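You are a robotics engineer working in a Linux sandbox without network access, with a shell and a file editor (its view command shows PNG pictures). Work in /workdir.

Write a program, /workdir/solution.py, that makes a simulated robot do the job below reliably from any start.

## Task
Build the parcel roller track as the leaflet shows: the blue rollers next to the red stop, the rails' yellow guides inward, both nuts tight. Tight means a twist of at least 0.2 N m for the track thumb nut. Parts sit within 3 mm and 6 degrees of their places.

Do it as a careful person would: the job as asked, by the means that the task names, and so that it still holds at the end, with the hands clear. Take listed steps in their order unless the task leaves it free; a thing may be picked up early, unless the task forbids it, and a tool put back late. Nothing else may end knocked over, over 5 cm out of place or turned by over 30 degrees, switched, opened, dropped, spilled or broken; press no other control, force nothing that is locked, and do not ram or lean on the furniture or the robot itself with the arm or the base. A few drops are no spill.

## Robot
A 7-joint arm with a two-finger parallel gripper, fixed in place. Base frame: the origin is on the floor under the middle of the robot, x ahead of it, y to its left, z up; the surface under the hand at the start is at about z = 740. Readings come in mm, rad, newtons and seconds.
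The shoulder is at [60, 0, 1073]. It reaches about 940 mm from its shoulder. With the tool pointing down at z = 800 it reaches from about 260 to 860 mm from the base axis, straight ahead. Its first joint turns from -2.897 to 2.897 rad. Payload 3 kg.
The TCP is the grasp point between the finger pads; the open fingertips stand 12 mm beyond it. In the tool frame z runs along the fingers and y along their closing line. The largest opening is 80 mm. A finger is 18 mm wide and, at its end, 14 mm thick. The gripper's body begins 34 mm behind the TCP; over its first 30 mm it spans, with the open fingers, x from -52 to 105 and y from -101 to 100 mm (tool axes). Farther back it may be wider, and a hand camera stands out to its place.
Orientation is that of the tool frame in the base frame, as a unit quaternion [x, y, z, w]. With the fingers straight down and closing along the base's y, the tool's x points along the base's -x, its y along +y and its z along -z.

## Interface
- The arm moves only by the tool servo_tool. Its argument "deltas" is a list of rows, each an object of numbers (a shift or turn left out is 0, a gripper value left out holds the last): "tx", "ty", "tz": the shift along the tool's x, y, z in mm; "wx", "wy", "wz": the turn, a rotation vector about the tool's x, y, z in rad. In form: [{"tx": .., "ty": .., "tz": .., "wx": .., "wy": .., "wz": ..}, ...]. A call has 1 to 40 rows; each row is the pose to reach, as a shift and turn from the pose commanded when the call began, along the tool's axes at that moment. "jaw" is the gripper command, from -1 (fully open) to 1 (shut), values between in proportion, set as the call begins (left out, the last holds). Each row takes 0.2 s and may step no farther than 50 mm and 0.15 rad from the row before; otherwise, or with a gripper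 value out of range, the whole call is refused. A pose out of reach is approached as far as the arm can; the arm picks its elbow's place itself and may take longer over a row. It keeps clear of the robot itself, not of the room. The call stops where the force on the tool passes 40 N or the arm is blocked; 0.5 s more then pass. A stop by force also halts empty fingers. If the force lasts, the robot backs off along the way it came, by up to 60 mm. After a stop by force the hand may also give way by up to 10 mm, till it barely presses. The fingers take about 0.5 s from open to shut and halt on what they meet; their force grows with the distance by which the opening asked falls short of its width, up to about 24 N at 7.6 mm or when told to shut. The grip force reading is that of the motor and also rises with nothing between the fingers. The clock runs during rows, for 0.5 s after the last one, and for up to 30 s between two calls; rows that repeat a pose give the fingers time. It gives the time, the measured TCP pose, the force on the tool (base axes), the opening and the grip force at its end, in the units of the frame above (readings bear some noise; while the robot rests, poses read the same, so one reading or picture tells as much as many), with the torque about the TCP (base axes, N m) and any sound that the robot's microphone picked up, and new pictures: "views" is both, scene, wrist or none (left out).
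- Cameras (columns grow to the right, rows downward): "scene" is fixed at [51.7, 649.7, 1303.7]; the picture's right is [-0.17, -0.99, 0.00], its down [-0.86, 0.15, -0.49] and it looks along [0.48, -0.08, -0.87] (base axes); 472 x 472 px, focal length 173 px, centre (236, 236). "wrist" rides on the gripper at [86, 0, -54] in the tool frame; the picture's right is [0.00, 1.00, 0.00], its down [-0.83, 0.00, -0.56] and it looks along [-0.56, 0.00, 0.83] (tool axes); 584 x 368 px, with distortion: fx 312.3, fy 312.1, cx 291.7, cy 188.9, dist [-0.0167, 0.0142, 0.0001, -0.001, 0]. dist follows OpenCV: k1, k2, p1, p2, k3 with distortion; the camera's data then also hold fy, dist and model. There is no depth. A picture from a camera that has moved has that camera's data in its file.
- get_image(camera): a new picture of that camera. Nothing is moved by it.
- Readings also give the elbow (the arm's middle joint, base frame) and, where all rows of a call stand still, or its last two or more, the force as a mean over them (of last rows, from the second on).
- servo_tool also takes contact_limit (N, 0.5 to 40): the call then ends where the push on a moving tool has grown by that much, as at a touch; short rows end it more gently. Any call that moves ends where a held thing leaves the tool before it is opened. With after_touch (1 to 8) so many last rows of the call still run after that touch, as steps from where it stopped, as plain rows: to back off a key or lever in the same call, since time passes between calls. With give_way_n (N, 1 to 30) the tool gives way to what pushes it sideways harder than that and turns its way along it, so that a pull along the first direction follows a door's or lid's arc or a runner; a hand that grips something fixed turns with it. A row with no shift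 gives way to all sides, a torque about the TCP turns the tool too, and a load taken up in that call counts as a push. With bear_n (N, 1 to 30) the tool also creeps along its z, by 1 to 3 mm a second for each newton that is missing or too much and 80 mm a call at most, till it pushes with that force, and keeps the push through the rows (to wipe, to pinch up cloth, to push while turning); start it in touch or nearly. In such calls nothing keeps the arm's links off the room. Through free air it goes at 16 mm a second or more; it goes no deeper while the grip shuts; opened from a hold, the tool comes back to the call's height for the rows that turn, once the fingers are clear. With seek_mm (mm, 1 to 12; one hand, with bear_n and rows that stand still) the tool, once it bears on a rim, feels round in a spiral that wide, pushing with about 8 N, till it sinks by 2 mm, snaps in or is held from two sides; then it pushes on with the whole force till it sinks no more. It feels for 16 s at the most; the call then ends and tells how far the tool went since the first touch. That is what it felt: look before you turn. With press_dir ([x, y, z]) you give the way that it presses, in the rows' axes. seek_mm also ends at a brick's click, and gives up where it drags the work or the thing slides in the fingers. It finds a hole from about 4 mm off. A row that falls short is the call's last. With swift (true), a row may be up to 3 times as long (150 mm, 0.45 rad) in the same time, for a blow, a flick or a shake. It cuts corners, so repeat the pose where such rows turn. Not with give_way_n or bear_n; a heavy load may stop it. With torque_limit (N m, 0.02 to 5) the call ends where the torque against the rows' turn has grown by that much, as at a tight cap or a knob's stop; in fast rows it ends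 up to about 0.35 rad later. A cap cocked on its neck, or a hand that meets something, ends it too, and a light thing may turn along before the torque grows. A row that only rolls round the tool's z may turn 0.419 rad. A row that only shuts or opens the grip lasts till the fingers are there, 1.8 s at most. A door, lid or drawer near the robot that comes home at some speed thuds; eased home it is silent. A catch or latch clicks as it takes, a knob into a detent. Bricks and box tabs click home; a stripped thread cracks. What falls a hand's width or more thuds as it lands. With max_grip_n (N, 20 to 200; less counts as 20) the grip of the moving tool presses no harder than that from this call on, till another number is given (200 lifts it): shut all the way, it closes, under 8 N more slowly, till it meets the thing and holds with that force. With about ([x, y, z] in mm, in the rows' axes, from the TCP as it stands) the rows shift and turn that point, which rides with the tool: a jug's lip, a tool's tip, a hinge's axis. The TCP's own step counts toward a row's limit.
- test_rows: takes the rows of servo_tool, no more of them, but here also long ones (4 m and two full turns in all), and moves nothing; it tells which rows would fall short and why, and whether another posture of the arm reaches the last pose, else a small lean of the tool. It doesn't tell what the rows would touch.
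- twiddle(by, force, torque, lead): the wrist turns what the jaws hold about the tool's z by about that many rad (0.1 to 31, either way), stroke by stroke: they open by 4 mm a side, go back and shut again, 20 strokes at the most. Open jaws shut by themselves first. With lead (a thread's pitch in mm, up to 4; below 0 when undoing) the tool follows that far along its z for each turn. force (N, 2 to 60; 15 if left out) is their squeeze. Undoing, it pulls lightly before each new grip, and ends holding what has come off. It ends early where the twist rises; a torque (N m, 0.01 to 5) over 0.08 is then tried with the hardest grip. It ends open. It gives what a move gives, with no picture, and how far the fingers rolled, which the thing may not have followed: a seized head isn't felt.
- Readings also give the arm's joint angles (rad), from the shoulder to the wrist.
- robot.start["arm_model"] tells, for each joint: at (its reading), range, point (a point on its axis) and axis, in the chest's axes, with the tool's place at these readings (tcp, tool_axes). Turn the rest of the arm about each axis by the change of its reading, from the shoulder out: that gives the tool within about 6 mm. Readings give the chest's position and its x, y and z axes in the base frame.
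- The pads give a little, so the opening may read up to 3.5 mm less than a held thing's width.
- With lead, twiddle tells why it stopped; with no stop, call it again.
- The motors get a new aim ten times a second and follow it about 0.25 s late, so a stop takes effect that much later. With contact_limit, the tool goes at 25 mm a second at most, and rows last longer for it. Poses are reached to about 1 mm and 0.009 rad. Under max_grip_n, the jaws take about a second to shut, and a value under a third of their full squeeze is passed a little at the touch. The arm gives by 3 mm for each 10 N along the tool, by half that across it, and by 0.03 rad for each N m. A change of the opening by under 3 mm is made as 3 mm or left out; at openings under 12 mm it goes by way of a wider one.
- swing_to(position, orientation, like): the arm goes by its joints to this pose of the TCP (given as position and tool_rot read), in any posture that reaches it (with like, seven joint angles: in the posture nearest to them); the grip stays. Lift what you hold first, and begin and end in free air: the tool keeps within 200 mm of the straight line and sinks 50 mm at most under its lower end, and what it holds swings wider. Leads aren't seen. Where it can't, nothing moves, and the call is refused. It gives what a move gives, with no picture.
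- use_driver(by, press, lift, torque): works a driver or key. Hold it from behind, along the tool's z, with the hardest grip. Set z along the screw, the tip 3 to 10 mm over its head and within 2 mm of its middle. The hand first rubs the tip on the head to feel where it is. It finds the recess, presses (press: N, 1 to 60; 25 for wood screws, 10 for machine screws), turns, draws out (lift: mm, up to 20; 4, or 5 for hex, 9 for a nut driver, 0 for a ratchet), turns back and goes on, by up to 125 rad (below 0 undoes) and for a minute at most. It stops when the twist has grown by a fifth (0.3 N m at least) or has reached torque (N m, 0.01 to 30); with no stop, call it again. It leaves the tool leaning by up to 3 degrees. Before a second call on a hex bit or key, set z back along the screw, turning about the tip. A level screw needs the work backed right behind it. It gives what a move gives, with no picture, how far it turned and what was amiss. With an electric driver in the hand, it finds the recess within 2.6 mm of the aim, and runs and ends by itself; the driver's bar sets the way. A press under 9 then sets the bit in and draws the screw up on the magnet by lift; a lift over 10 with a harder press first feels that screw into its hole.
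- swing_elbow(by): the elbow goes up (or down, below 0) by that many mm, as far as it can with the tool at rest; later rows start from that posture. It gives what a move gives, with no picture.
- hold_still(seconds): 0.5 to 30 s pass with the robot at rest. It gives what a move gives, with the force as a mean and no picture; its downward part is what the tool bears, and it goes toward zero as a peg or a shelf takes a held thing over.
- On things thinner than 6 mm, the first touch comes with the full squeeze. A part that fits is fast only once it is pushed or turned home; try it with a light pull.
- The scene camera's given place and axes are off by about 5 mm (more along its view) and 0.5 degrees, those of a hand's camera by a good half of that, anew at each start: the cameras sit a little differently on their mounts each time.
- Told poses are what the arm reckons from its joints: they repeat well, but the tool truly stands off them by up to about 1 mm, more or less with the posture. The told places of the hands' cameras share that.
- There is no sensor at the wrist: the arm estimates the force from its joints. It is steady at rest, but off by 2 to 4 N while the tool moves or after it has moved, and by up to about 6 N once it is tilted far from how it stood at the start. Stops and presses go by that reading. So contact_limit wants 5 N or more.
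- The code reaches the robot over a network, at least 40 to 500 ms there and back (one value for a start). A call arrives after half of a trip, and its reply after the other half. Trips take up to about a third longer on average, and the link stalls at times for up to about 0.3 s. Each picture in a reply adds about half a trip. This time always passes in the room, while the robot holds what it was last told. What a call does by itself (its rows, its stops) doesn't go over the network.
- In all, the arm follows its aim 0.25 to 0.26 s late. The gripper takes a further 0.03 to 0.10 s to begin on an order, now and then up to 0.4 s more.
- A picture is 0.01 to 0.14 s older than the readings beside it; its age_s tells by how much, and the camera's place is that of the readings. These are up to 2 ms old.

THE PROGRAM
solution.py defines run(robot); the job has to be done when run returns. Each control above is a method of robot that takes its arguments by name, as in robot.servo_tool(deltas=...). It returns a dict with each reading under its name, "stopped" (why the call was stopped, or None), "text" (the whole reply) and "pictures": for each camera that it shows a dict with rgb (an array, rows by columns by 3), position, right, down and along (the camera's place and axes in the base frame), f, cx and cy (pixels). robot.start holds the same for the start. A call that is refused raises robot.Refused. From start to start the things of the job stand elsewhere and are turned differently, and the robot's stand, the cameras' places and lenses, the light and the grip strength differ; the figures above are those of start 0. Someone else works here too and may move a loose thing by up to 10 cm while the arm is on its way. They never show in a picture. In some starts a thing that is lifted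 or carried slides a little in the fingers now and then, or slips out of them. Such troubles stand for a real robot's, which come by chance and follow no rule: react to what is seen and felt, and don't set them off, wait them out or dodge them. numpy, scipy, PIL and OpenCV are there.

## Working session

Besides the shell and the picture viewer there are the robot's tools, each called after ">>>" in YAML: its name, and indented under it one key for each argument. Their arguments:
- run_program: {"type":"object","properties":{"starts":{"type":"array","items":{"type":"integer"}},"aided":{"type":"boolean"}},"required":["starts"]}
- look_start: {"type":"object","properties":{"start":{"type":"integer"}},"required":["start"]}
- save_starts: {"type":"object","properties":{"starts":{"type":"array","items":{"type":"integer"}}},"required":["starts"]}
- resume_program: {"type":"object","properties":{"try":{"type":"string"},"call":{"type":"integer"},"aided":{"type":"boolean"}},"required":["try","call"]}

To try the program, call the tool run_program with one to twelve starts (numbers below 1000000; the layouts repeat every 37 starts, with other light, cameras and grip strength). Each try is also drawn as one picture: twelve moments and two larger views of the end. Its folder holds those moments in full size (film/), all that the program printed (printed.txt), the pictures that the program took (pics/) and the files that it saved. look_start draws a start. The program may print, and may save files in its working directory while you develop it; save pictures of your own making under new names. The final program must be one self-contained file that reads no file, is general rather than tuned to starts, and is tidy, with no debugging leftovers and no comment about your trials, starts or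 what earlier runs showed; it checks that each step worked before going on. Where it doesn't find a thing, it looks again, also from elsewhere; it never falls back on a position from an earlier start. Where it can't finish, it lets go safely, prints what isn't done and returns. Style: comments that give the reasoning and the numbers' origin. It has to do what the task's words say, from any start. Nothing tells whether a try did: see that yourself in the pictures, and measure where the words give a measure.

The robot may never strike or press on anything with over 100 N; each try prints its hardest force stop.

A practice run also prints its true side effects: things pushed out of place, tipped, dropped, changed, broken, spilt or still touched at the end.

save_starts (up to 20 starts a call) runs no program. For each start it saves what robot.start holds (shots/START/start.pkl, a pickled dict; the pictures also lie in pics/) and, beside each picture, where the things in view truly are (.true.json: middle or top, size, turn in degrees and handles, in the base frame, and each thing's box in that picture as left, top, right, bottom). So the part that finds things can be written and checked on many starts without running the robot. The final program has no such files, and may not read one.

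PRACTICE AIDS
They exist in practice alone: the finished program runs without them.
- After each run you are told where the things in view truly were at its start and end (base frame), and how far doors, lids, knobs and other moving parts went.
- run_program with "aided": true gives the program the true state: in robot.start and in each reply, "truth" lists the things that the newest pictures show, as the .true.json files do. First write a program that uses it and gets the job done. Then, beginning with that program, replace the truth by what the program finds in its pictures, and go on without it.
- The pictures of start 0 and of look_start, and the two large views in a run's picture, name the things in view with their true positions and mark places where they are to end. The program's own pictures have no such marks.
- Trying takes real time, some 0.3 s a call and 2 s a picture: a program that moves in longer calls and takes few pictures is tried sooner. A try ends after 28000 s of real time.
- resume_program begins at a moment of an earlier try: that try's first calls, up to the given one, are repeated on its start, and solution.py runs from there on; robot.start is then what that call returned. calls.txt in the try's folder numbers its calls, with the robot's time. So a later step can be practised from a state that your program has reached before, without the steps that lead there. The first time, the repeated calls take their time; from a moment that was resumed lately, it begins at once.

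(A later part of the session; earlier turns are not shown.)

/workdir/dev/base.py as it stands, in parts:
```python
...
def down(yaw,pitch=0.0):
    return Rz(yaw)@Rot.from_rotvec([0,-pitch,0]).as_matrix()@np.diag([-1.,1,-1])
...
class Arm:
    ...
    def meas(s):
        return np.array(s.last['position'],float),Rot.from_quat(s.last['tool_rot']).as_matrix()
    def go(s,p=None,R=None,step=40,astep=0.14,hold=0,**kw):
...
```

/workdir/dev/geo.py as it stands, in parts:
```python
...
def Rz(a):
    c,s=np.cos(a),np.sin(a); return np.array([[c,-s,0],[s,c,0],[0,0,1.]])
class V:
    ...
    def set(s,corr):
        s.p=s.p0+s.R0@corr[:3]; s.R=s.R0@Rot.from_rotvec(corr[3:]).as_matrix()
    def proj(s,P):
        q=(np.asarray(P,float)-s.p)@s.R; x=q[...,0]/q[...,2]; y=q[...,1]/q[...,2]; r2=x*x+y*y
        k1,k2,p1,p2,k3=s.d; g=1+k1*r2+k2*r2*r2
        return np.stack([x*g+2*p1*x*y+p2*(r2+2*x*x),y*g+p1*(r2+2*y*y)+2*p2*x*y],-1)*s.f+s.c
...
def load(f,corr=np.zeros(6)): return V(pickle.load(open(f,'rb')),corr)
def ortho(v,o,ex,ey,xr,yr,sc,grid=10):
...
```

View /workdir/tmp/m.png

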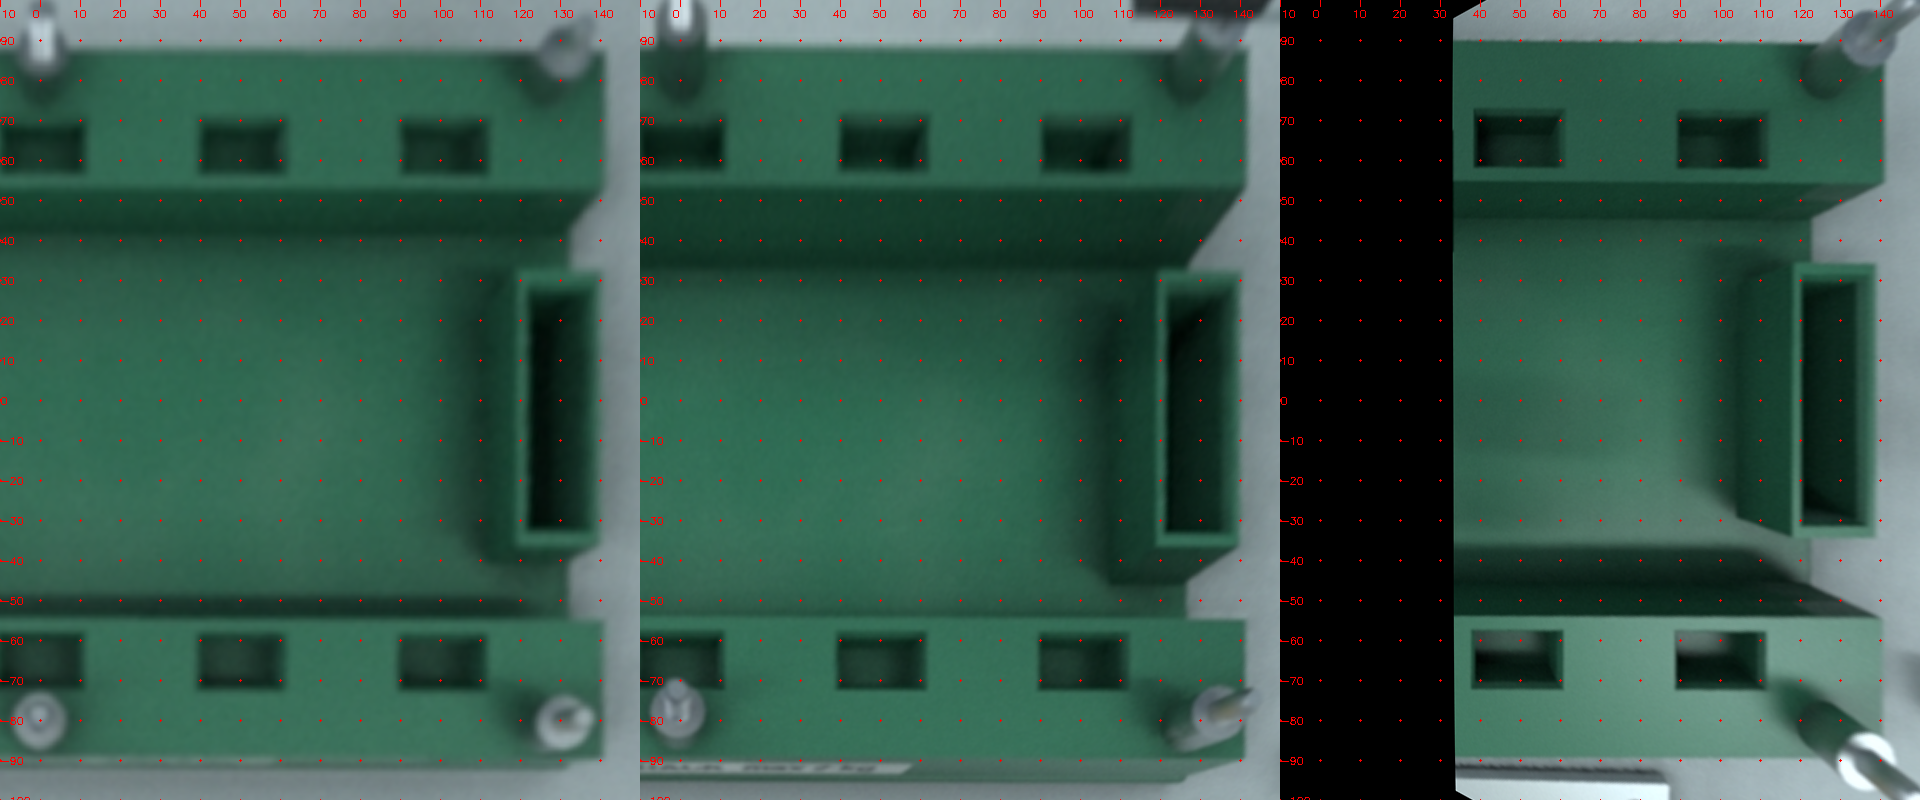

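```bash
cd /workdir; cat >> dev/geo.py <<'E'
from scipy.ndimage import map_coordinates, gaussian_filter1d
from scipy.optimize import least_squares
def seg(a,b,step=3,margin=1.5):
    a=np.array(a,float);b=np.array(b,float);L=np.linalg.norm(b-a);t=(b-a)/L
    return a,b
def sample(segs,ns):
    P=[];T=[]
    for (a,b),n in zip(segs,ns):
        a=np.array(a,float);b=np.array(b,float)
        f=(np.arange(n)+1)/(n+1)
        P.append(a+f[:,None]*(b-a));T.append(np.tile((b-a)/np.linalg.norm(b-a),(n,1)))
    return np.vstack(P),np.vstack(T)
def hidden(P,eye,boxes,eps=0.15):
    d=eye-P; h=np.zeros(len(P),bool); d=np.where(abs(d)<1e-9,1e-9,d)
    for lo,hi in boxes:
        a=(np.array(lo)+eps-P)/d; b=(np.array(hi)-eps-P)/d
        t0=np.minimum(a,b).max(1); t1=np.maximum(a,b).min(1)
        h|=(t0<t1)&(t1>0)&(t0<1)
    return h
def fingermask(uv):
    return (uv[:,1]>272)&((uv[:,0]<182)|(uv[:,0]>405))
def find(v,P,T,rad,sign=None):
    uv=v.proj(P); t=v.proj(P+T*0.5)-uv; t/=np.linalg.norm(t,axis=1)[:,None]; n=np.c_[-t[:,1],t[:,0]]
    s=np.arange(-rad-2,rad+2.01,0.5)
    pts=uv[:,None,None,:]+s[None,:,None,None]*n[:,None,None,:]+np.array([-1,0,1])[None,None,:,None]*t[:,None,None,:]
    prof=cv2.remap(v.rgb.astype('f4'),pts[...,0].reshape(len(P),-1).astype('f4'),pts[...,1].reshape(len(P),-1).astype('f4'),cv2.INTER_CUBIC).reshape(len(P),len(s),3,3).mean(2)
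    g=np.linalg.norm(gaussian_filter1d(prof,1.2,axis=1,order=1,mode='nearest'),axis=2)*2
    gi=g[:,4:-4]; k=gi.argmax(1)+4; i=np.arange(len(P))
    a,b,c=g[i,k-1],g[i,k],g[i,k+1]; pk=(b>=a)&(b>=c)
    off=s[k]+0.5*np.clip(0.5*(a-c)/np.minimum(a-2*b+c,-1e-6),-.5,.5)
    ok=pk&(b>3)&(uv[:,0]>5)&(uv[:,0]<578)&(uv[:,1]>5)&(uv[:,1]<362)
    return uv+n*off[:,None],n,ok,b
def rect(x0,x1,y0,y1,z):
    c=[(x0,y0,z),(x1,y0,z),(x1,y1,z),(x0,y1,z)]
    return [(c[i],c[(i+1)%4]) for i in range(4)]
def draw(v,P,sc=2,im=None,col=(0,0,255)):
    if im is None: im=cv2.resize(v.rgb[:,:,::-1],None,fx=sc,fy=sc,interpolation=cv2.INTER_CUBIC)
    for u in (v.proj(P)+0.5)*sc-0.5:
        if abs(u).max()<5000: cv2.circle(im,(int(round(u[0])),int(round(u[1]))),1 if sc>3 else 0,col,-1)
    return im
E
cat > tmp/q.py <<'E'
import sys; sys.path.insert(0,'dev')
from geo import *
vs=[load(f'runs/005_start0/f{i}.pkl') for i in range(5)]+[load(f'runs/006_start0/{n}.pkl') for n in ('f5','r0','r1')]
names='L Yo Yi py pl pw sx sl sw sz il iw'.split()
g0=np.array([140,89,54,65,11.2,7.2,128,10.5,34,-1,8,31.5])
def model(g):
    L,Yo,Yi,py,pl,pw,sx,sl,sw,sz,il,iw=g; S=[];n=[]
    for s in(-1,1):
        S+=rect(-L,L,s*Yi,s*Yo,0); n+=[40,6,40,6]
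        for x in(-100,-50,0,50,100): S+=rect(x-pl,x+pl,s*py-pw,s*py+pw,0); n+=[5,3,5,3]
    S+=rect(sx-sl,sx+sl,-sw,sw,sz)+rect(sx-il,sx+il,-iw,iw,sz); n+=[4,10,4,10]*2
    return sample(S,n)
boxes=[((x-6,y-6,0),(x+6,y+6,30)) for x in(-125,0,125) for y in(-81,81)]
x=np.r_[350,570,768,np.radians(-43),np.zeros(6),g0]
for it,rad in enumerate((4,3,2,1.5,1.5,1.5)):
    P,T=model(x[10:]); R=Rz(x[3]); obs=[]
    for v in vs:
        v.set(x[4:10]); W=P@R.T+x[:3]
        q,n,ok,_=find(v,W,T@R.T,rad); ok&=~hidden(P,(v.p-x[:3])@R,boxes)&~fingermask(q)&((W-v.p)@v.R[:,2]>30)
        if it<2: ok[-56:]=False
        obs.append((q[ok],n[ok],ok))
    def res(x):
        P,_=model(x[10:]); W=P@Rz(x[3]).T+x[:3]; out=[]
        for v,(q,n,ok) in zip(vs,obs):
            v.set(x[4:10]); out.append(((v.proj(W[ok])-q)*n).sum(1))
        return np.r_[np.concatenate(out),(x[10:]-g0)*0.3,x[4:7]*0.1]
    r=least_squares(res,x,loss='soft_l1',f_scale=0.3); x=r.x
    print(np.median(abs(r.fun)).round(3),x[:3].round(2),np.degrees(x[3]).round(2),x[4:7].round(2),np.degrees(x[7:10]).round(2))
print(dict(zip(names,x[10:].round(2).tolist())))
np.save('tmp/corr0.npy',x[:10])
for v,(q,n,ok) in zip(vs,obs):
    P,_=model(x[10:]); W=P@Rz(x[3]).T+x[:3]
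    f=lambda y:((v.proj((P@Rz(x[3]+y[3]).T+x[:3]+y[:3])[ok])-q)*n).sum(1)
    r=least_squares(f,np.zeros(4),loss='soft_l1',f_scale=0.3); print(ok.sum(),r.x[:3].round(2),np.degrees(r.x[3]).round(2),np.median(abs(r.fun)).round(2))
E
python3 tmp/q.py
```

```text
0.244 [350.08 569.92 769.19] -43.18 [-0.87  0.43  0.94] [-0.1   0.15 -0.01]
0.2 [350.08 569.92 769.02] -43.19 [-0.92  0.27  1.26] [-0.12  0.16  0.  ]
0.195 [350.08 569.93 768.53] -43.19 [-0.94 -0.13  1.72] [-0.15  0.16  0.  ]
0.189 [350.08 569.93 768.47] -43.19 [-0.95 -0.19  1.78] [-0.15  0.17 -0.01]
0.19 [350.08 569.93 768.46] -43.19 [-0.95 -0.19  1.79] [-0.15  0.17 -0.01]
0.191 [350.08 569.93 768.46] -43.19 [-0.95 -0.19  1.8 ] [-0.15  0.17 -0.01]
{'L': 140.05, 'Yo': 88.04, 'Yi': 53.38, 'py': 64.05, 'pl': 11.04, 'pw': 7.1, 'sx': 129.74, 'sl': 10.21, 'sw': 34.43, 'sz': -2.05, 'il': 8.24, 'iw': 31.37}
363 [ 0.03  0.04 -0.15] -0.0 0.17
333 [-0.17 -0.08  0.27] 0.02 0.16
295 [ 0.1  -0.04  0.14] -0.0 0.11
346 [ 0.17 -0.11 -0.35] -0.02 0.13
337 [-0.07 -0.09 -0.28] 0.06 0.17
176 [0.02 0.02 0.13] -0.02 0.18
164 [-0.3  -0.49  0.43] -0.07 0.3
104 [-0.12 -0.38  0.38] -0.11 0.12
```

```bash
cd /workdir; cat > tmp/q.py <<'E'
import sys; sys.path.insert(0,'dev')
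from geo import *
x=np.load('tmp/corr0.npy'); corr=x[4:10]
L=lambda n:load(f'runs/006_start0/{n}.pkl',corr)
R=Rz(np.radians(-42)); o=np.array([310,284,740.])
a=ortho(L('b2'),o-R[:,1]*6,R[:,0],np.array([0,0,1.]),(-16,16),(-5,35),15,5)
b=ortho(L('b2'),o+[0,0,22],R[:,0],R[:,1],(-16,16),(-25,15),15,5)
R=Rz(np.radians(-28)); o=np.array([397,271,740.])
c=ortho(L('b0'),o+[0,0,22],R[:,0],R[:,1],(-16,16),(-20,20),15,5)
R=Rz(np.radians(-38)); o=np.array([429,370,740.])
d=ortho(L('b0'),o-R[:,1]*6,R[:,0],np.array([0,0,1.]),(-16,16),(-5,35),15,5)
top=np.hstack([a,b,c,d])
R=Rz(x[3]); o=x[:3]-[0,0,.4]
v=load('runs/005_start0/f3.pkl',corr)
e=ortho(L('f5'),o+R@[125,-81,0],R[:,1],np.array([0,0,1.]),(-16,16),(-8,32),15,5)
f=ortho(L('r0'),o+R@[0,-81,0],R[:,0],np.array([0,0,1.]),(-16,16),(-8,32),15,5)
g=ortho(L('f5'),o+R@[100,-64,0],R[:,0],R[:,1],(-16,16),(-20,20),15,5)
h=ortho(L('f5'),o+R@[50,64,0],R[:,0],R[:,1],(-16,16),(-20,20),15,5)
cv2.imwrite('tmp/m.png',np.vstack([top,np.hstack([e,f,g,h])]))
E
python3 tmp/q.py
```

```text
(no output)
```

View /workdir/tmp/m.png

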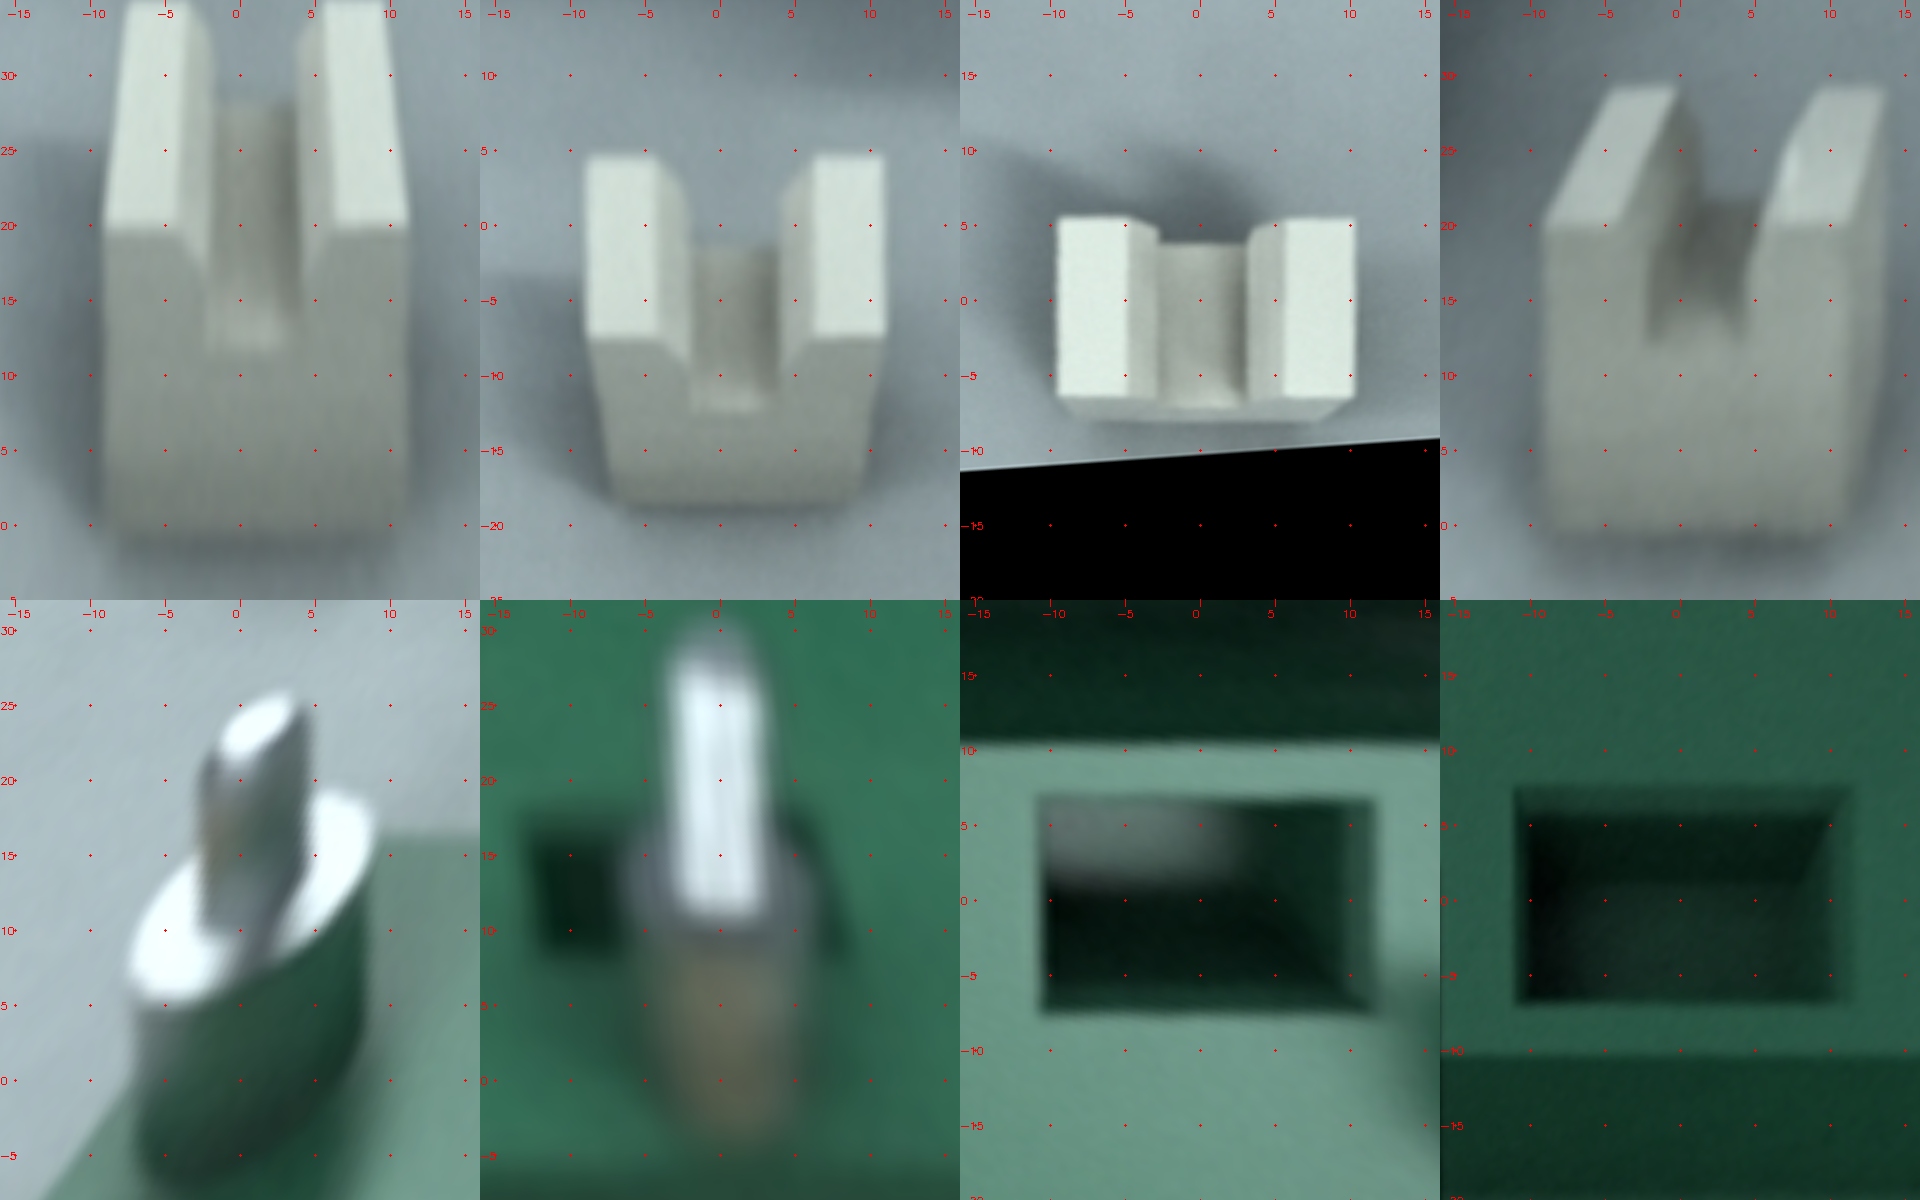

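```bash
cd /workdir; cat dev/base.py > solution.py; cat >> solution.py <<'E'
def run(robot):
    a=Arm(robot)
    s=robot.start['pictures']['scene']
    z=-np.array(s['right']); al=np.array(s['along'])
    p=s['position']+al*230+z*30
    k=0
    for x in (np.cross(al,z),-al,-np.cross(al,z)):
        R=np.array([x,np.cross(z,x),z]).T
        R=Rot.from_matrix(R).as_matrix()
        try:
            r=robot.swing_to(position=list(map(float,p)),orientation=list(map(float,Rot.from_matrix(R).as_quat())))
        except robot.Refused as e:
            print('refused',e); continue
        a.last=r; a.p,a.R=a.meas()
        r=a.go(hold=3,jaw=0.5,views='both'); pickle.dump(r,open(f'h{k}.pkl','wb')); print(r['text']); k+=1
    for j in (-1,-0.5,0,0.7,0.8,0.9,1):
        r=a.go(hold=3,jaw=j,views='wrist'); pickle.dump(r,open(f'j{k}.pkl','wb')); print(j,r['width'],r['grasp_force'],r['time_s']); k+=1
E
```

```text
(no output)
```

>>> run_program:
  starts: [0]

```text
start 0: the program ran to its end; ended at 11 s after 10 calls; force stops 0; side effects: none; picture: runs/007_start0/film.png
truly, at the start (base frame, mm): track frame middle [350.0, 570.0, 769.0], turned -43.0 degrees; bearing block middle [310.0, 284.0, 751.0], turned -42.0 degrees; bearing block middle [383.0, 243.0, 751.0], turned -43.0 degrees; bearing block middle [546.0, 221.0, 751.0], turned -63.0 degrees; bearing block middle [335.0, 368.0, 751.0], turned -68.0 degrees; bearing block middle [414.0, 321.0, 751.0], turned -24.0 degrees; bearing block middle [403.0, 211.0, 751.0], turned -54.0 degrees; bearing block middle [505.0, 432.0, 751.0], turned -35.0 degrees; bearing block middle [532.0, 394.0, 751.0], turned -53.0 degrees; bearing block middle [565.0, 427.0, 751.0], turned -65.0 degrees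; bearing block middle [429.0, 370.0, 751.0], turned -38.0 degrees; steel roller middle [124.0, 719.0, 759.0], turned 40.0 degrees; steel roller middle [167.0, 755.0, 759.0], turned 40.0 degrees; steel roller middle [253.0, 827.0, 759.0], turned 40.0 degrees; blue brake roller middle [81.0, 683.0, 759.0], turned 40.0 degrees; blue brake roller middle [210.0, 791.0, 759.0], turned 40.0 degrees
truly, at the end (base frame, mm): track frame middle [350.0, 570.0, 769.0], turned -43.0 degrees; bearing block middle [310.0, 284.0, 751.0], turned -42.0 degrees; bearing block middle [383.0, 243.0, 751.0], turned -43.0 degrees; bearing block middle [546.0, 221.0, 751.0], turned -63.0 degrees; bearing block middle [335.0, 368.0, 751.0], turned -68.0 degrees; bearing block middle [414.0, 321.0, 751.0], turned -24.0 degrees; bearing block middle [403.0, 211.0, 751.0], turned -54.0 degrees; bearing block middle [505.0, 432.0, 751.0], turned -35.0 degrees; bearing block middle [532.0, 394.0, 751.0], turned -53.0 degrees; bearing block middle [565.0, 427.0, 751.0], turned -65.0 degrees; bearing block middle [429.0, 370.0, 751.0], turned -38.0 degrees; steel roller middle [124.0, 719.0, 759.0], turned 40.0 degrees; steel roller middle [167.0, 755.0, 759.0], turned 40.0 degrees; steel roller middle [253.0, 827.0, 759.0], turned 40.0 degrees; blue brake roller middle [81.0, 683.0, 759.0], turned 40.0 degrees; blue brake roller middle [210.0, 791.0, 759.0], turned 40.0 degrees
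refused it found no way there; nothing moved
refused it found no way there; nothing moved
refused it found no way there; nothing moved
-1 80.1 0.1 1.6
-0.5 60.0 0.1 3.2
0 39.9 0.0 4.8
0.7 12.0 0.1 6.4
0.8 8.1 0.1 7.8
0.9 3.9 0.0 9.3
1 0.0 19.4 10.7
```

```bash
cd /workdir; cat dev/base.py > solution.py; cat >> solution.py <<'E'
def run(robot):
    a=Arm(robot)
    s=robot.start['pictures']['scene']
    al=np.array(s['along']); print(al)
    h=al*[1,1,0]; h/=np.linalg.norm(h); yaw=np.arctan2(h[1],h[0])
    p=s['position']+h*260+[0,0,-70]
    k=0
    a.go([450,0,1300],down(0),views='none')
    for y in (yaw,yaw-np.pi/2,yaw-np.pi):
        a.go(p,down(y),views='none',jaw=0.5)
        r=a.go(hold=3,jaw=0.5,views='both'); pickle.dump(r,open(f'h{k}.pkl','wb')); print(r['position'],r['joint angles']); k+=1
E
```

```text
(no output)
```

>>> run_program:
  starts: [1]

```text
start 1: the program ran to its end; ended at 16 s after 7 calls; force stops 0; side effects: none; picture: runs/008_start1/film.png
truly, at the start (base frame, mm): track frame middle [355.0, 606.0, 769.0], turned -59.0 degrees; bearing block middle [342.0, 328.0, 751.0], turned -40.0 degrees; bearing block middle [511.0, 256.0, 751.0], turned -70.0 degrees; bearing block middle [391.0, 358.0, 751.0], turned -33.0 degrees; bearing block middle [411.0, 313.0, 751.0], turned -62.0 degrees; bearing block middle [414.0, 213.0, 751.0], turned -30.0 degrees; bearing block middle [425.0, 367.0, 751.0], turned -43.0 degrees; bearing block middle [457.0, 321.0, 751.0], turned -48.0 degrees; bearing block middle [577.0, 389.0, 751.0], turned -62.0 degrees; bearing block middle [434.0, 410.0, 751.0], turned -42.0 degrees; steel roller middle [99.0, 757.0, 759.0], turned 32.0 degrees; steel roller middle [146.0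, 786.0, 759.0], turned 32.0 degrees; steel roller middle [242.0, 845.0, 759.0], turned 32.0 degrees; blue brake roller middle [51.0, 727.0, 759.0], turned 32.0 degrees; blue brake roller middle [194.0, 816.0, 759.0], turned 32.0 degrees; guide rail middle [201.0, 424.0, 751.0], turned -42.0 degrees
truly, at the end (base frame, mm): track frame middle [355.0, 606.0, 769.0], turned -59.0 degrees; bearing block middle [342.0, 328.0, 751.0], turned -40.0 degrees; bearing block middle [511.0, 256.0, 751.0], turned -70.0 degrees; bearing block middle [414.0, 213.0, 751.0], turned -30.0 degrees; steel roller middle [99.0, 757.0, 759.0], turned 32.0 degrees; steel roller middle [146.0, 786.0, 759.0], turned 32.0 degrees; steel roller middle [242.0, 845.0, 759.0], turned 32.0 degrees; blue brake roller middle [51.0, 727.0, 759.0], turned 32.0 degrees; blue brake roller middle [194.0, 816.0, 759.0], turned 32.0 degrees; guide rail middle [201.0, 424.0, 751.0], turned -42.0 degrees; guide rail middle [239.0, 471.0, 751.0], turned -45.0 degrees; red end stop middle [513.0, 347.0, 771.0], turned 40.0 degrees; track thumb nut middle [603.0, 329.0, 756.0], turned -66.0 degrees
[-0.0032  0.9499 -0.3124]
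[399.2, -237.6, 1395.6] [0.635, -0.51, -0.784, 1.501, -0.389, 1.993, -1.819]
[398.9, -236.1, 1395.8] [0.237, -0.375, -0.593, 1.517, -0.215, 1.934, -0.401]
[398.3, -236.5, 1396.0] [-0.038, -0.326, -0.417, 1.524, -0.133, 1.915, 1.084]
```

```bash
cd /workdir; cat > tmp/q.py <<'E'
import sys; sys.path.insert(0,'dev')
from geo import *
ims=[]
for k in range(3):
    r=pickle.load(open(f'runs/008_start1/h{k}.pkl','rb'))
    r['pictures']['wrist']=dict(r['pictures']['scene'],fy=r['pictures']['scene']['f'],dist=np.zeros(5))
    v=V(r); R=Rot.from_quat(r['tool_rot']).as_matrix()
    ex=R[:,0] if k==1 else R[:,1]
    ims.append(ortho(v,r['position'],ex,-R[:,2],(-125,125),(-25,200),2.5,20))
f=[]
for k in (0,2,4):
    v=load(f'runs/007_start0/j{k}.pkl',np.load('tmp/corr0.npy')[4:10]); R=Rot.from_quat(v.r['tool_rot']).as_matrix()
    f.append(ortho(v,np.array(v.r['position'])+R[:,0]*9,R[:,1],-R[:,2],(-62.5,62.5),(-35,25),5,5)[:,:625])
cv2.imwrite('tmp/m.png',np.vstack([np.hstack(ims),np.hstack(f)]))
E
python3 tmp/q.py
```

```text
(no output)
```

View /workdir/tmp/m.png

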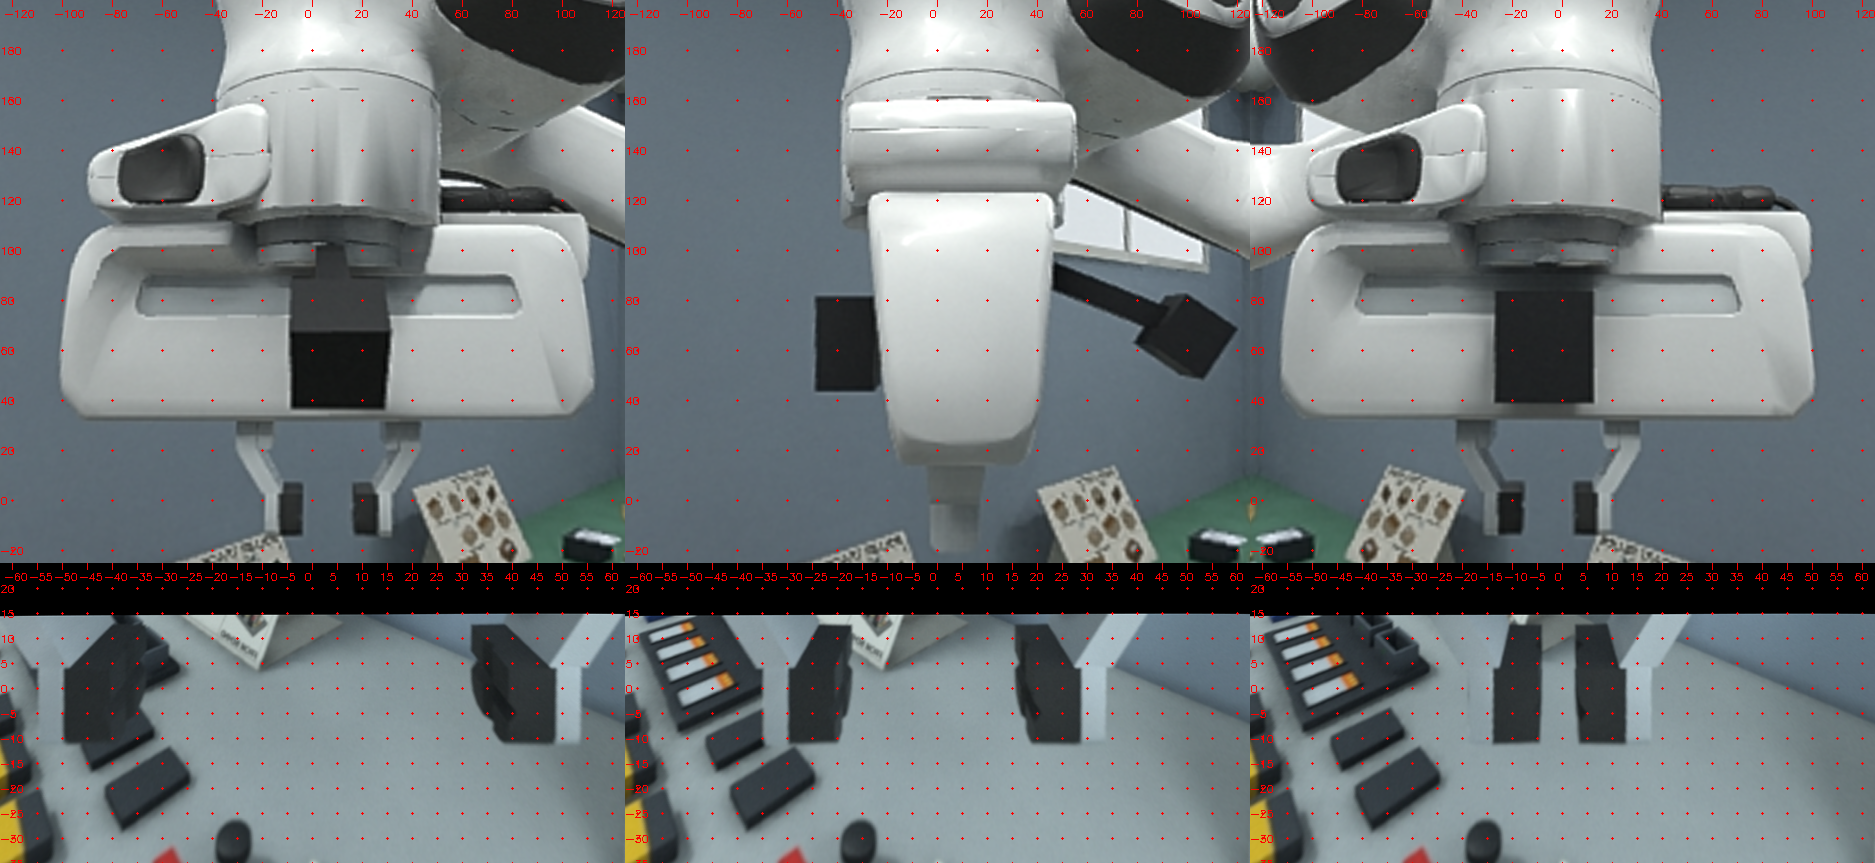

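```bash
cd /workdir; cat > tmp/q.py <<'E'
import sys; sys.path.insert(0,'dev')
from geo import *
for n in ('f2','f3','f4','f5'):
    r=pickle.load(open(f'runs/005_start0/{n}.pkl','rb')); R=Rot.from_quat(r['tool_rot']).as_matrix(); p=r['position']
    print(n,np.degrees(np.arctan2(-R[1,0],-R[0,0])).round(1),np.degrees(np.arctan2(p[1],p[0]-60)).round(1),r['joint angles'],r['elbow'],r["joints allow a turn about the tool's z of"])
x=np.load('tmp/corr0.npy'); corr=x[4:10]
L=lambda n:load(f'runs/006_start0/{n}.pkl',corr)
Z=np.array([0,0,1.])
R=Rz(np.radians(-45)); o=np.array([237,500,740.])
f0=load('runs/005_start0/f0.pkl',corr); f2=load('runs/005_start0/f2.pkl',corr)
a=ortho(f2,o+[0,0,3],R[:,0],R[:,1],(95,143),(-25,25),10,5)
b=ortho(f2,o+R[:,0]*135,R[:,1],Z,(-24,24),(-15,35),10,5)
c=ortho(L('r1'),o+[0,0,3],R[:,0],R[:,1],(-24,24),(-25,25),10,5)
d=ortho(L('r1'),o+[0,0,21],R[:,0],R[:,1],(-24,24),(-25,25),10,5)
R=Rz(np.radians(40)); o=np.array([124,719,759.])
e=ortho(L('o0'),o,R[:,1],R[:,0],(30,78),(-25,25),10,5)
f=ortho(L('o0'),o,R[:,1],R[:,0],(-78,-30),(-25,25),10,5)
g=ortho(L('o1'),o-R[:,1]*53,R[:,0],Z,(-24,24),(-25,25),10,5)
o=np.array([583,360,740.]); v=L('s1'); d0=o-v.p; d0[2]=0; d0/=np.linalg.norm(d0)
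h=ortho(v,o,np.cross(d0,Z),Z,(-24,24),(-15,60),6.67,5); h=cv2.copyMakeBorder(h,0,0,0,480-h.shape[1],0)[:500]
cv2.imwrite('tmp/m.png',np.vstack([np.hstack([a,b,c,d]),np.hstack([e,f,g,h])]))
E
python3 tmp/q.py
```

```text
f2 137.0 59.3 [0.717, 0.475, 0.342, 1.901, -0.216, 0.805, -1.216] [203.0, 160.8, 1319.0] [4.014, -2.793]
f3 -43.1 66.6 [1.309, 0.515, -0.161, 1.808, 0.108, 0.826, 1.845] [130.9, 214.8, 1307.9] [0.698, -6.109]
f4 -91.8 64.1 [2.11, 1.492, -1.587, 1.637, 1.491, 1.585, 2.073] [-31.1, 313.1, 1098.9] [0.0, -5.76]
f5 -1.8 54.1 [1.871, 1.457, -1.407, 1.564, 1.459, 1.41, 0.356] [44.9, 325.0, 1094.9] [1.571, -4.014]
```

View /workdir/tmp/m.png

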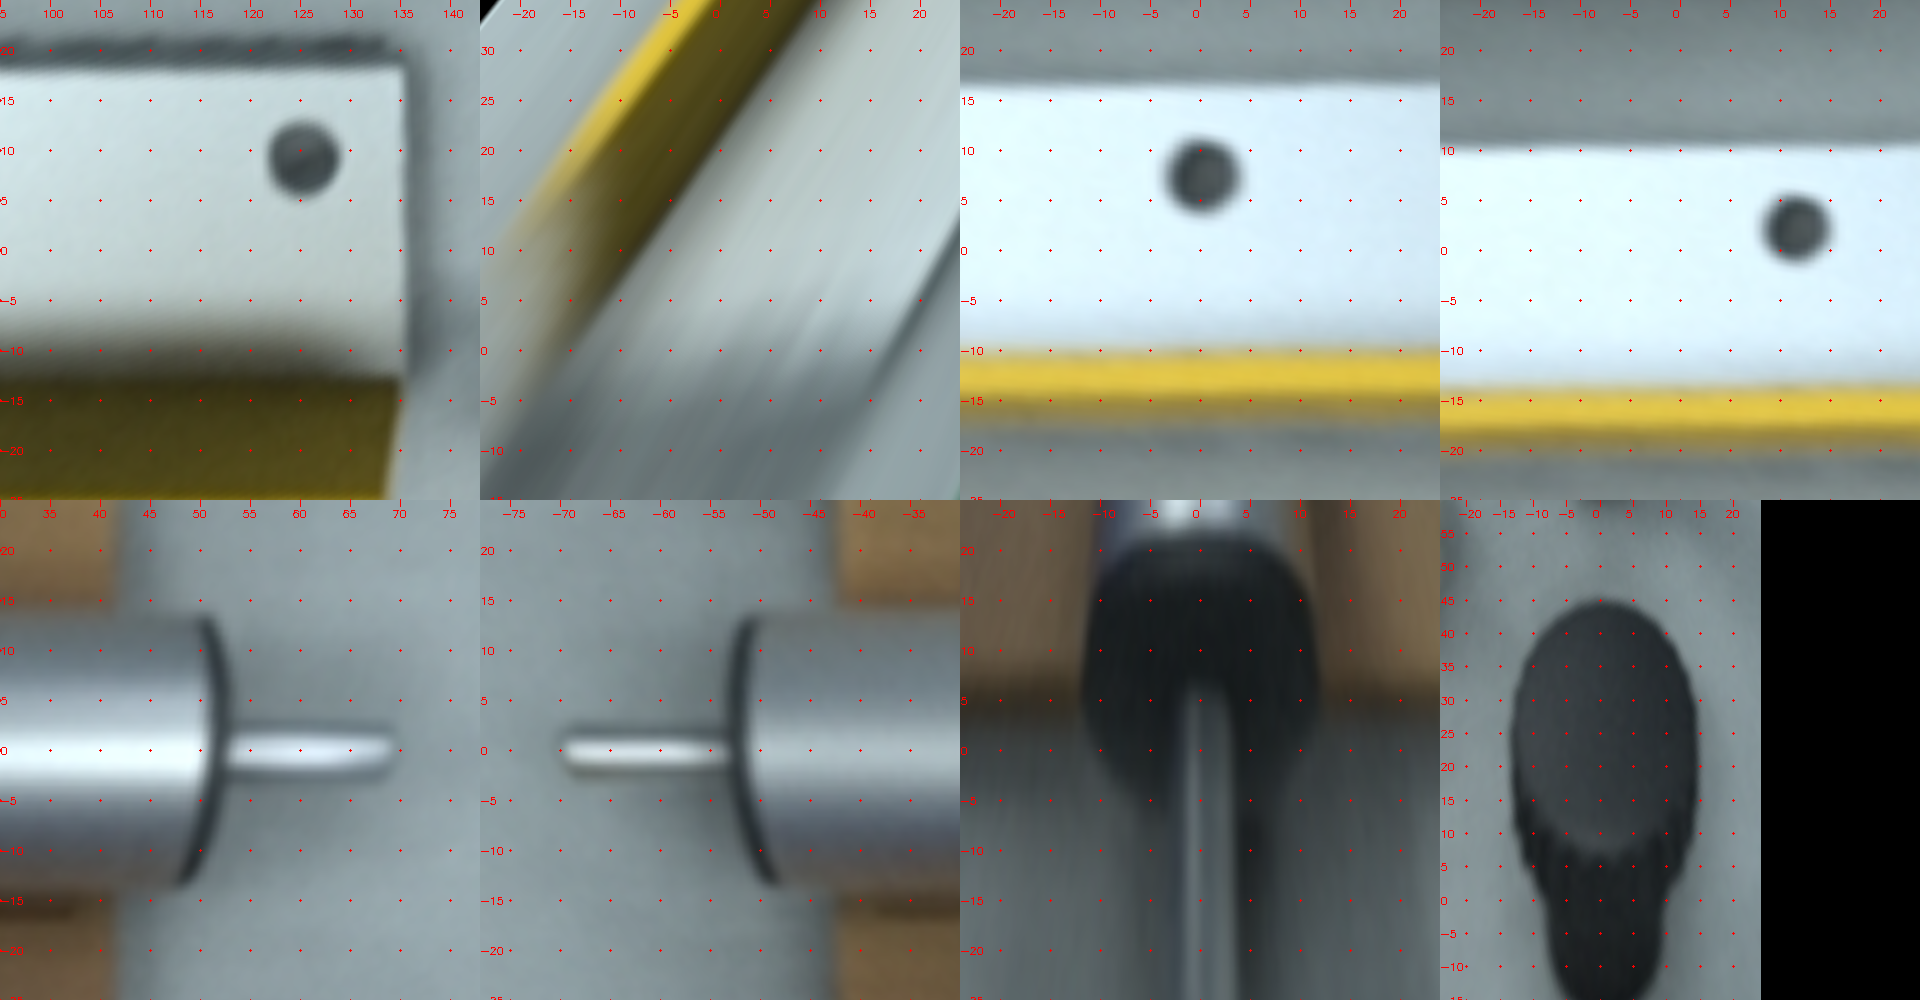

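```bash
cd /workdir; cat > tmp/q.py <<'E'
import sys,json; sys.path.insert(0,'dev')
from geo import *
ims=[]
for s in range(37):
    v=V(pickle.load(open(f'shots/{s}/start.pkl','rb')))
    T=json.load(open(f'shots/{s}/pics/000_wrist.true.json'))['things']
    im=cv2.GaussianBlur(v.rgb.astype('f4'),(0,0),0.8); lg=np.log(im+4)
    w=lg[...,0]+lg[...,1]-2*lg[...,2]; w/=2; g=lg[...,1]-lg[...,0]
    B=[];G=[]
    for t in T:
        if t['name']=='bearing block' and 'box' in t:
            R=Rz(np.radians(t['yaw'])); c=np.array(t['centre'])
            P=np.array([[x,0,z] for x in(-6,6) for z in(-4,0,4,8)])@R.T+c
            Q=np.array([[22*np.cos(a),22*np.sin(a),0] for a in np.arange(0,6.28,.4)])+c
            for X,O in((P,B),(Q,G)):
                for u in v.proj(X).round().astype(int):
                    if 0<=u[0]<584 and 0<=u[1]<270: O.append((w[u[1],u[0]],g[u[1],u[0]],im[u[1],u[0],1]))
    if B:
        B=np.array(B);G=np.array(G); m=np.median(G,0)
        print(s,'table',m.round(2),'tab w pct',(np.percentile(G[:,0],[10,85])-m[0]).round(3),'block dw',(np.percentile(B[:,0],[10,50,90])-m[0]).round(3),'dg',(np.median(B[:,1])-m[1]).round(3),'ratio',(np.percentile(B[:,2],[10,50,90])/m[2]).round(2))
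        if s in(0,3,5,7,8,10): ims.append(np.clip((w-m[0])*1000+60,0,255).astype('u1'))
cv2.imwrite('tmp/m.png',np.vstack([np.hstack(ims[:3]),np.hstack(ims[3:])]))
E
python3 tmp/q.py
```

```text
0 table [-7.0000e-02  1.0000e-01  1.6252e+02] tab w pct [-0.006  0.005] block dw [0.06  0.073 0.089] dg -0.038 ratio [0.85 1.17 1.41]
1 table [-6.0000e-02  8.0000e-02  1.2246e+02] tab w pct [-0.008  0.005] block dw [0.022 0.075 0.1  ] dg -0.039 ratio [0.76 0.87 1.19]
2 table [-4.0000e-02  7.0000e-02  1.0815e+02] tab w pct [-0.006  0.014] block dw [0.072 0.086 0.107] dg -0.041 ratio [0.69 0.93 1.44]
3 table [3.0000e-02 0.0000e+00 1.3878e+02] tab w pct [-0.006  0.021] block dw [0.03  0.052 0.081] dg -0.026 ratio [0.75 0.89 1.27]
4 table [-3.0000e-02  3.0000e-02  1.3972e+02] tab w pct [-0.008  0.008] block dw [0.048 0.073 0.093] dg -0.028 ratio [0.72 0.83 1.06]
5 table [-1.200e-01  9.000e-02  1.039e+02] tab w pct [-0.008  0.009] block dw [0.068 0.083 0.096] dg -0.042 ratio [0.97 1.23 1.53]
6 table [-1.2000e-01  1.0000e-01  1.1913e+02] tab w pct [-0.007  0.006] block dw [0.081 0.089 0.101] dg -0.044 ratio [0.79 1.01 1.44]
7 table [-2.0000e-02  6.0000e-02  1.6731e+02] tab w pct [-0.007  0.009] block dw [0.068 0.09  0.107] dg -0.039 ratio [0.67 0.78 1.29]
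8 table [-4.0000e-02  4.0000e-02  1.2206e+02] tab w pct [-0.007  0.006] block dw [0.063 0.078 0.093] dg -0.04 ratio [0.76 1.01 1.22]
9 table [-3.0000e-02  2.0000e-02  1.1079e+02] tab w pct [-0.013  0.024] block dw [0.066 0.083 0.091] dg -0.031 ratio [1.1  1.22 1.45]
11 table [-9.0000e-02  1.0000e-01  1.4673e+02] tab w pct [-0.008  0.005] block dw [0.072 0.081 0.095] dg -0.042 ratio [0.86 1.21 1.4 ]
12 table [-5.0000e-02  2.0000e-02  1.1137e+02] tab w pct [-0.012  0.021] block dw [0.072 0.079 0.098] dg -0.033 ratio [0.75 0.94 1.33]
13 table [-5.0000e-02  1.0000e-01  1.6723e+02] tab w pct [-0.007  0.007] block dw [0.065 0.074 0.089] dg -0.031 ratio [0.74 0.91 1.23]
14 table [-5.0000e-02  5.0000e-02  1.3217e+02] tab w pct [-0.008  0.004] block dw [0.067 0.08  0.1  ] dg -0.044 ratio [0.81 1.   1.47]
15 table [ 3.0000e-02 -1.0000e-02  1.4593e+02] tab w pct [-0.01   0.017] block dw [0.069 0.086 0.111] dg -0.038 ratio [0.63 0.73 0.93]
16 table [-0.13  0.1  92.82] tab w pct [-0.013  0.01 ] block dw [0.079 0.089 0.113] dg -0.047 ratio [0.63 1.07 1.65]
17 table [-4.0000e-02  4.0000e-02  1.2738e+02] tab w pct [-0.008  0.043] block dw [0.075 0.078 0.099] dg -0.034 ratio [0.96 1.12 1.32]
18 table [-6.0000e-02  8.0000e-02  1.1133e+02] tab w pct [-0.007  0.004] block dw [0.022 0.051 0.083] dg -0.025 ratio [0.69 0.81 1.05]
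19 table [-2.0000e-02  9.0000e-02  1.2192e+02] tab w pct [-0.012  0.02 ] block dw [0.053 0.065 0.087] dg -0.038 ratio [0.72 0.9  1.21]
22 table [1.0000e-02 6.0000e-02 1.0463e+02] tab w pct [-0.014  0.012] block dw [0.067 0.086 0.103] dg -0.041 ratio [0.83 1.08 1.42]
23 table [-6.0000e-02  9.0000e-02  1.3372e+02] tab w pct [-0.006  0.005] block dw [0.076 0.083 0.101] dg -0.039 ratio [0.75 0.87 1.09]
24 table [-1.0000e-02  5.0000e-02  1.5431e+02] tab w pct [-0.006  0.004] block dw [0.067 0.079 0.095] dg -0.041 ratio [0.87 1.12 1.4 ]
25 table [-9.000e-02  9.000e-02  9.419e+01] tab w pct [-0.006  0.007] block dw [0.085 0.091 0.106] dg -0.045 ratio [0.83 1.13 1.47]
26 table [3.0000e-02 2.0000e-02 1.0196e+02] tab w pct [-0.013  0.04 ] block dw [0.064 0.096 0.117] dg -0.037 ratio [0.98 1.16 1.46]
28 table [-1.0000e-01  1.3000e-01  1.0601e+02] tab w pct [-0.008  0.006] block dw [0.035 0.074 0.095] dg -0.038 ratio [0.76 1.02 1.57]
29 table [-3.0000e-02  6.0000e-02  1.0756e+02] tab w pct [-0.007  0.016] block dw [0.041 0.072 0.086] dg -0.039 ratio [1.04 1.34 1.59]
30 table [-3.0000e-02  7.0000e-02  1.2164e+02] tab w pct [-0.006  0.006] block dw [0.071 0.08  0.101] dg -0.046 ratio [0.87 1.11 1.41]
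31 table [1.0000e-02 6.0000e-02 1.2334e+02] tab w pct [-0.005  0.005] block dw [0.066 0.08  0.102] dg -0.04 ratio [0.84 1.13 1.45]
33 table [-1.000e-02  4.000e-02  1.452e+02] tab w pct [-0.007  0.008] block dw [0.067 0.076 0.09 ] dg -0.037 ratio [1.01 1.26 1.48]
34 table [-1.0000e-02  6.0000e-02  1.2665e+02] tab w pct [-0.005  0.01 ] block dw [0.069 0.081 0.098] dg -0.038 ratio [0.84 1.04 1.31]
35 table [-1.0000e-02  4.0000e-02  1.2983e+02] tab w pct [-0.007  0.019] block dw [0.072 0.095 0.11 ] dg -0.039 ratio [0.71 0.81 0.91]
36 table [-1.0000e-02  5.0000e-02  1.1076e+02] tab w pct [-0.01   0.009] block dw [0.07  0.085 0.096] dg -0.04 ratio [0.85 1.   1.31]Traceback (most recent call last):
  File "/workdir/tmp/q.py", line 22, in <module>
    cv2.imwrite('tmp/m.png',np.vstack([np.hstack(ims[:3]),np.hstack(ims[3:])]))
                            ~~~~~~~~~^^^^^^^^^^^^^^^^^^^^^^^^^^^^^^^^^^^^^^^^^
    return _nx.concatenate(arrs, 0, dtype=dtype, casting=casting)
           ~~~~~~~~~~~~~~~^^^^^^^^^^^^^^^^^^^^^^^^^^^^^^^^^^^^^^^
ValueError: all the input array dimensions except for the concatenation axis must match exactly, but along dimension 1, the array at index 0 has size 1752 and the array at index 1 has size 1168
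```

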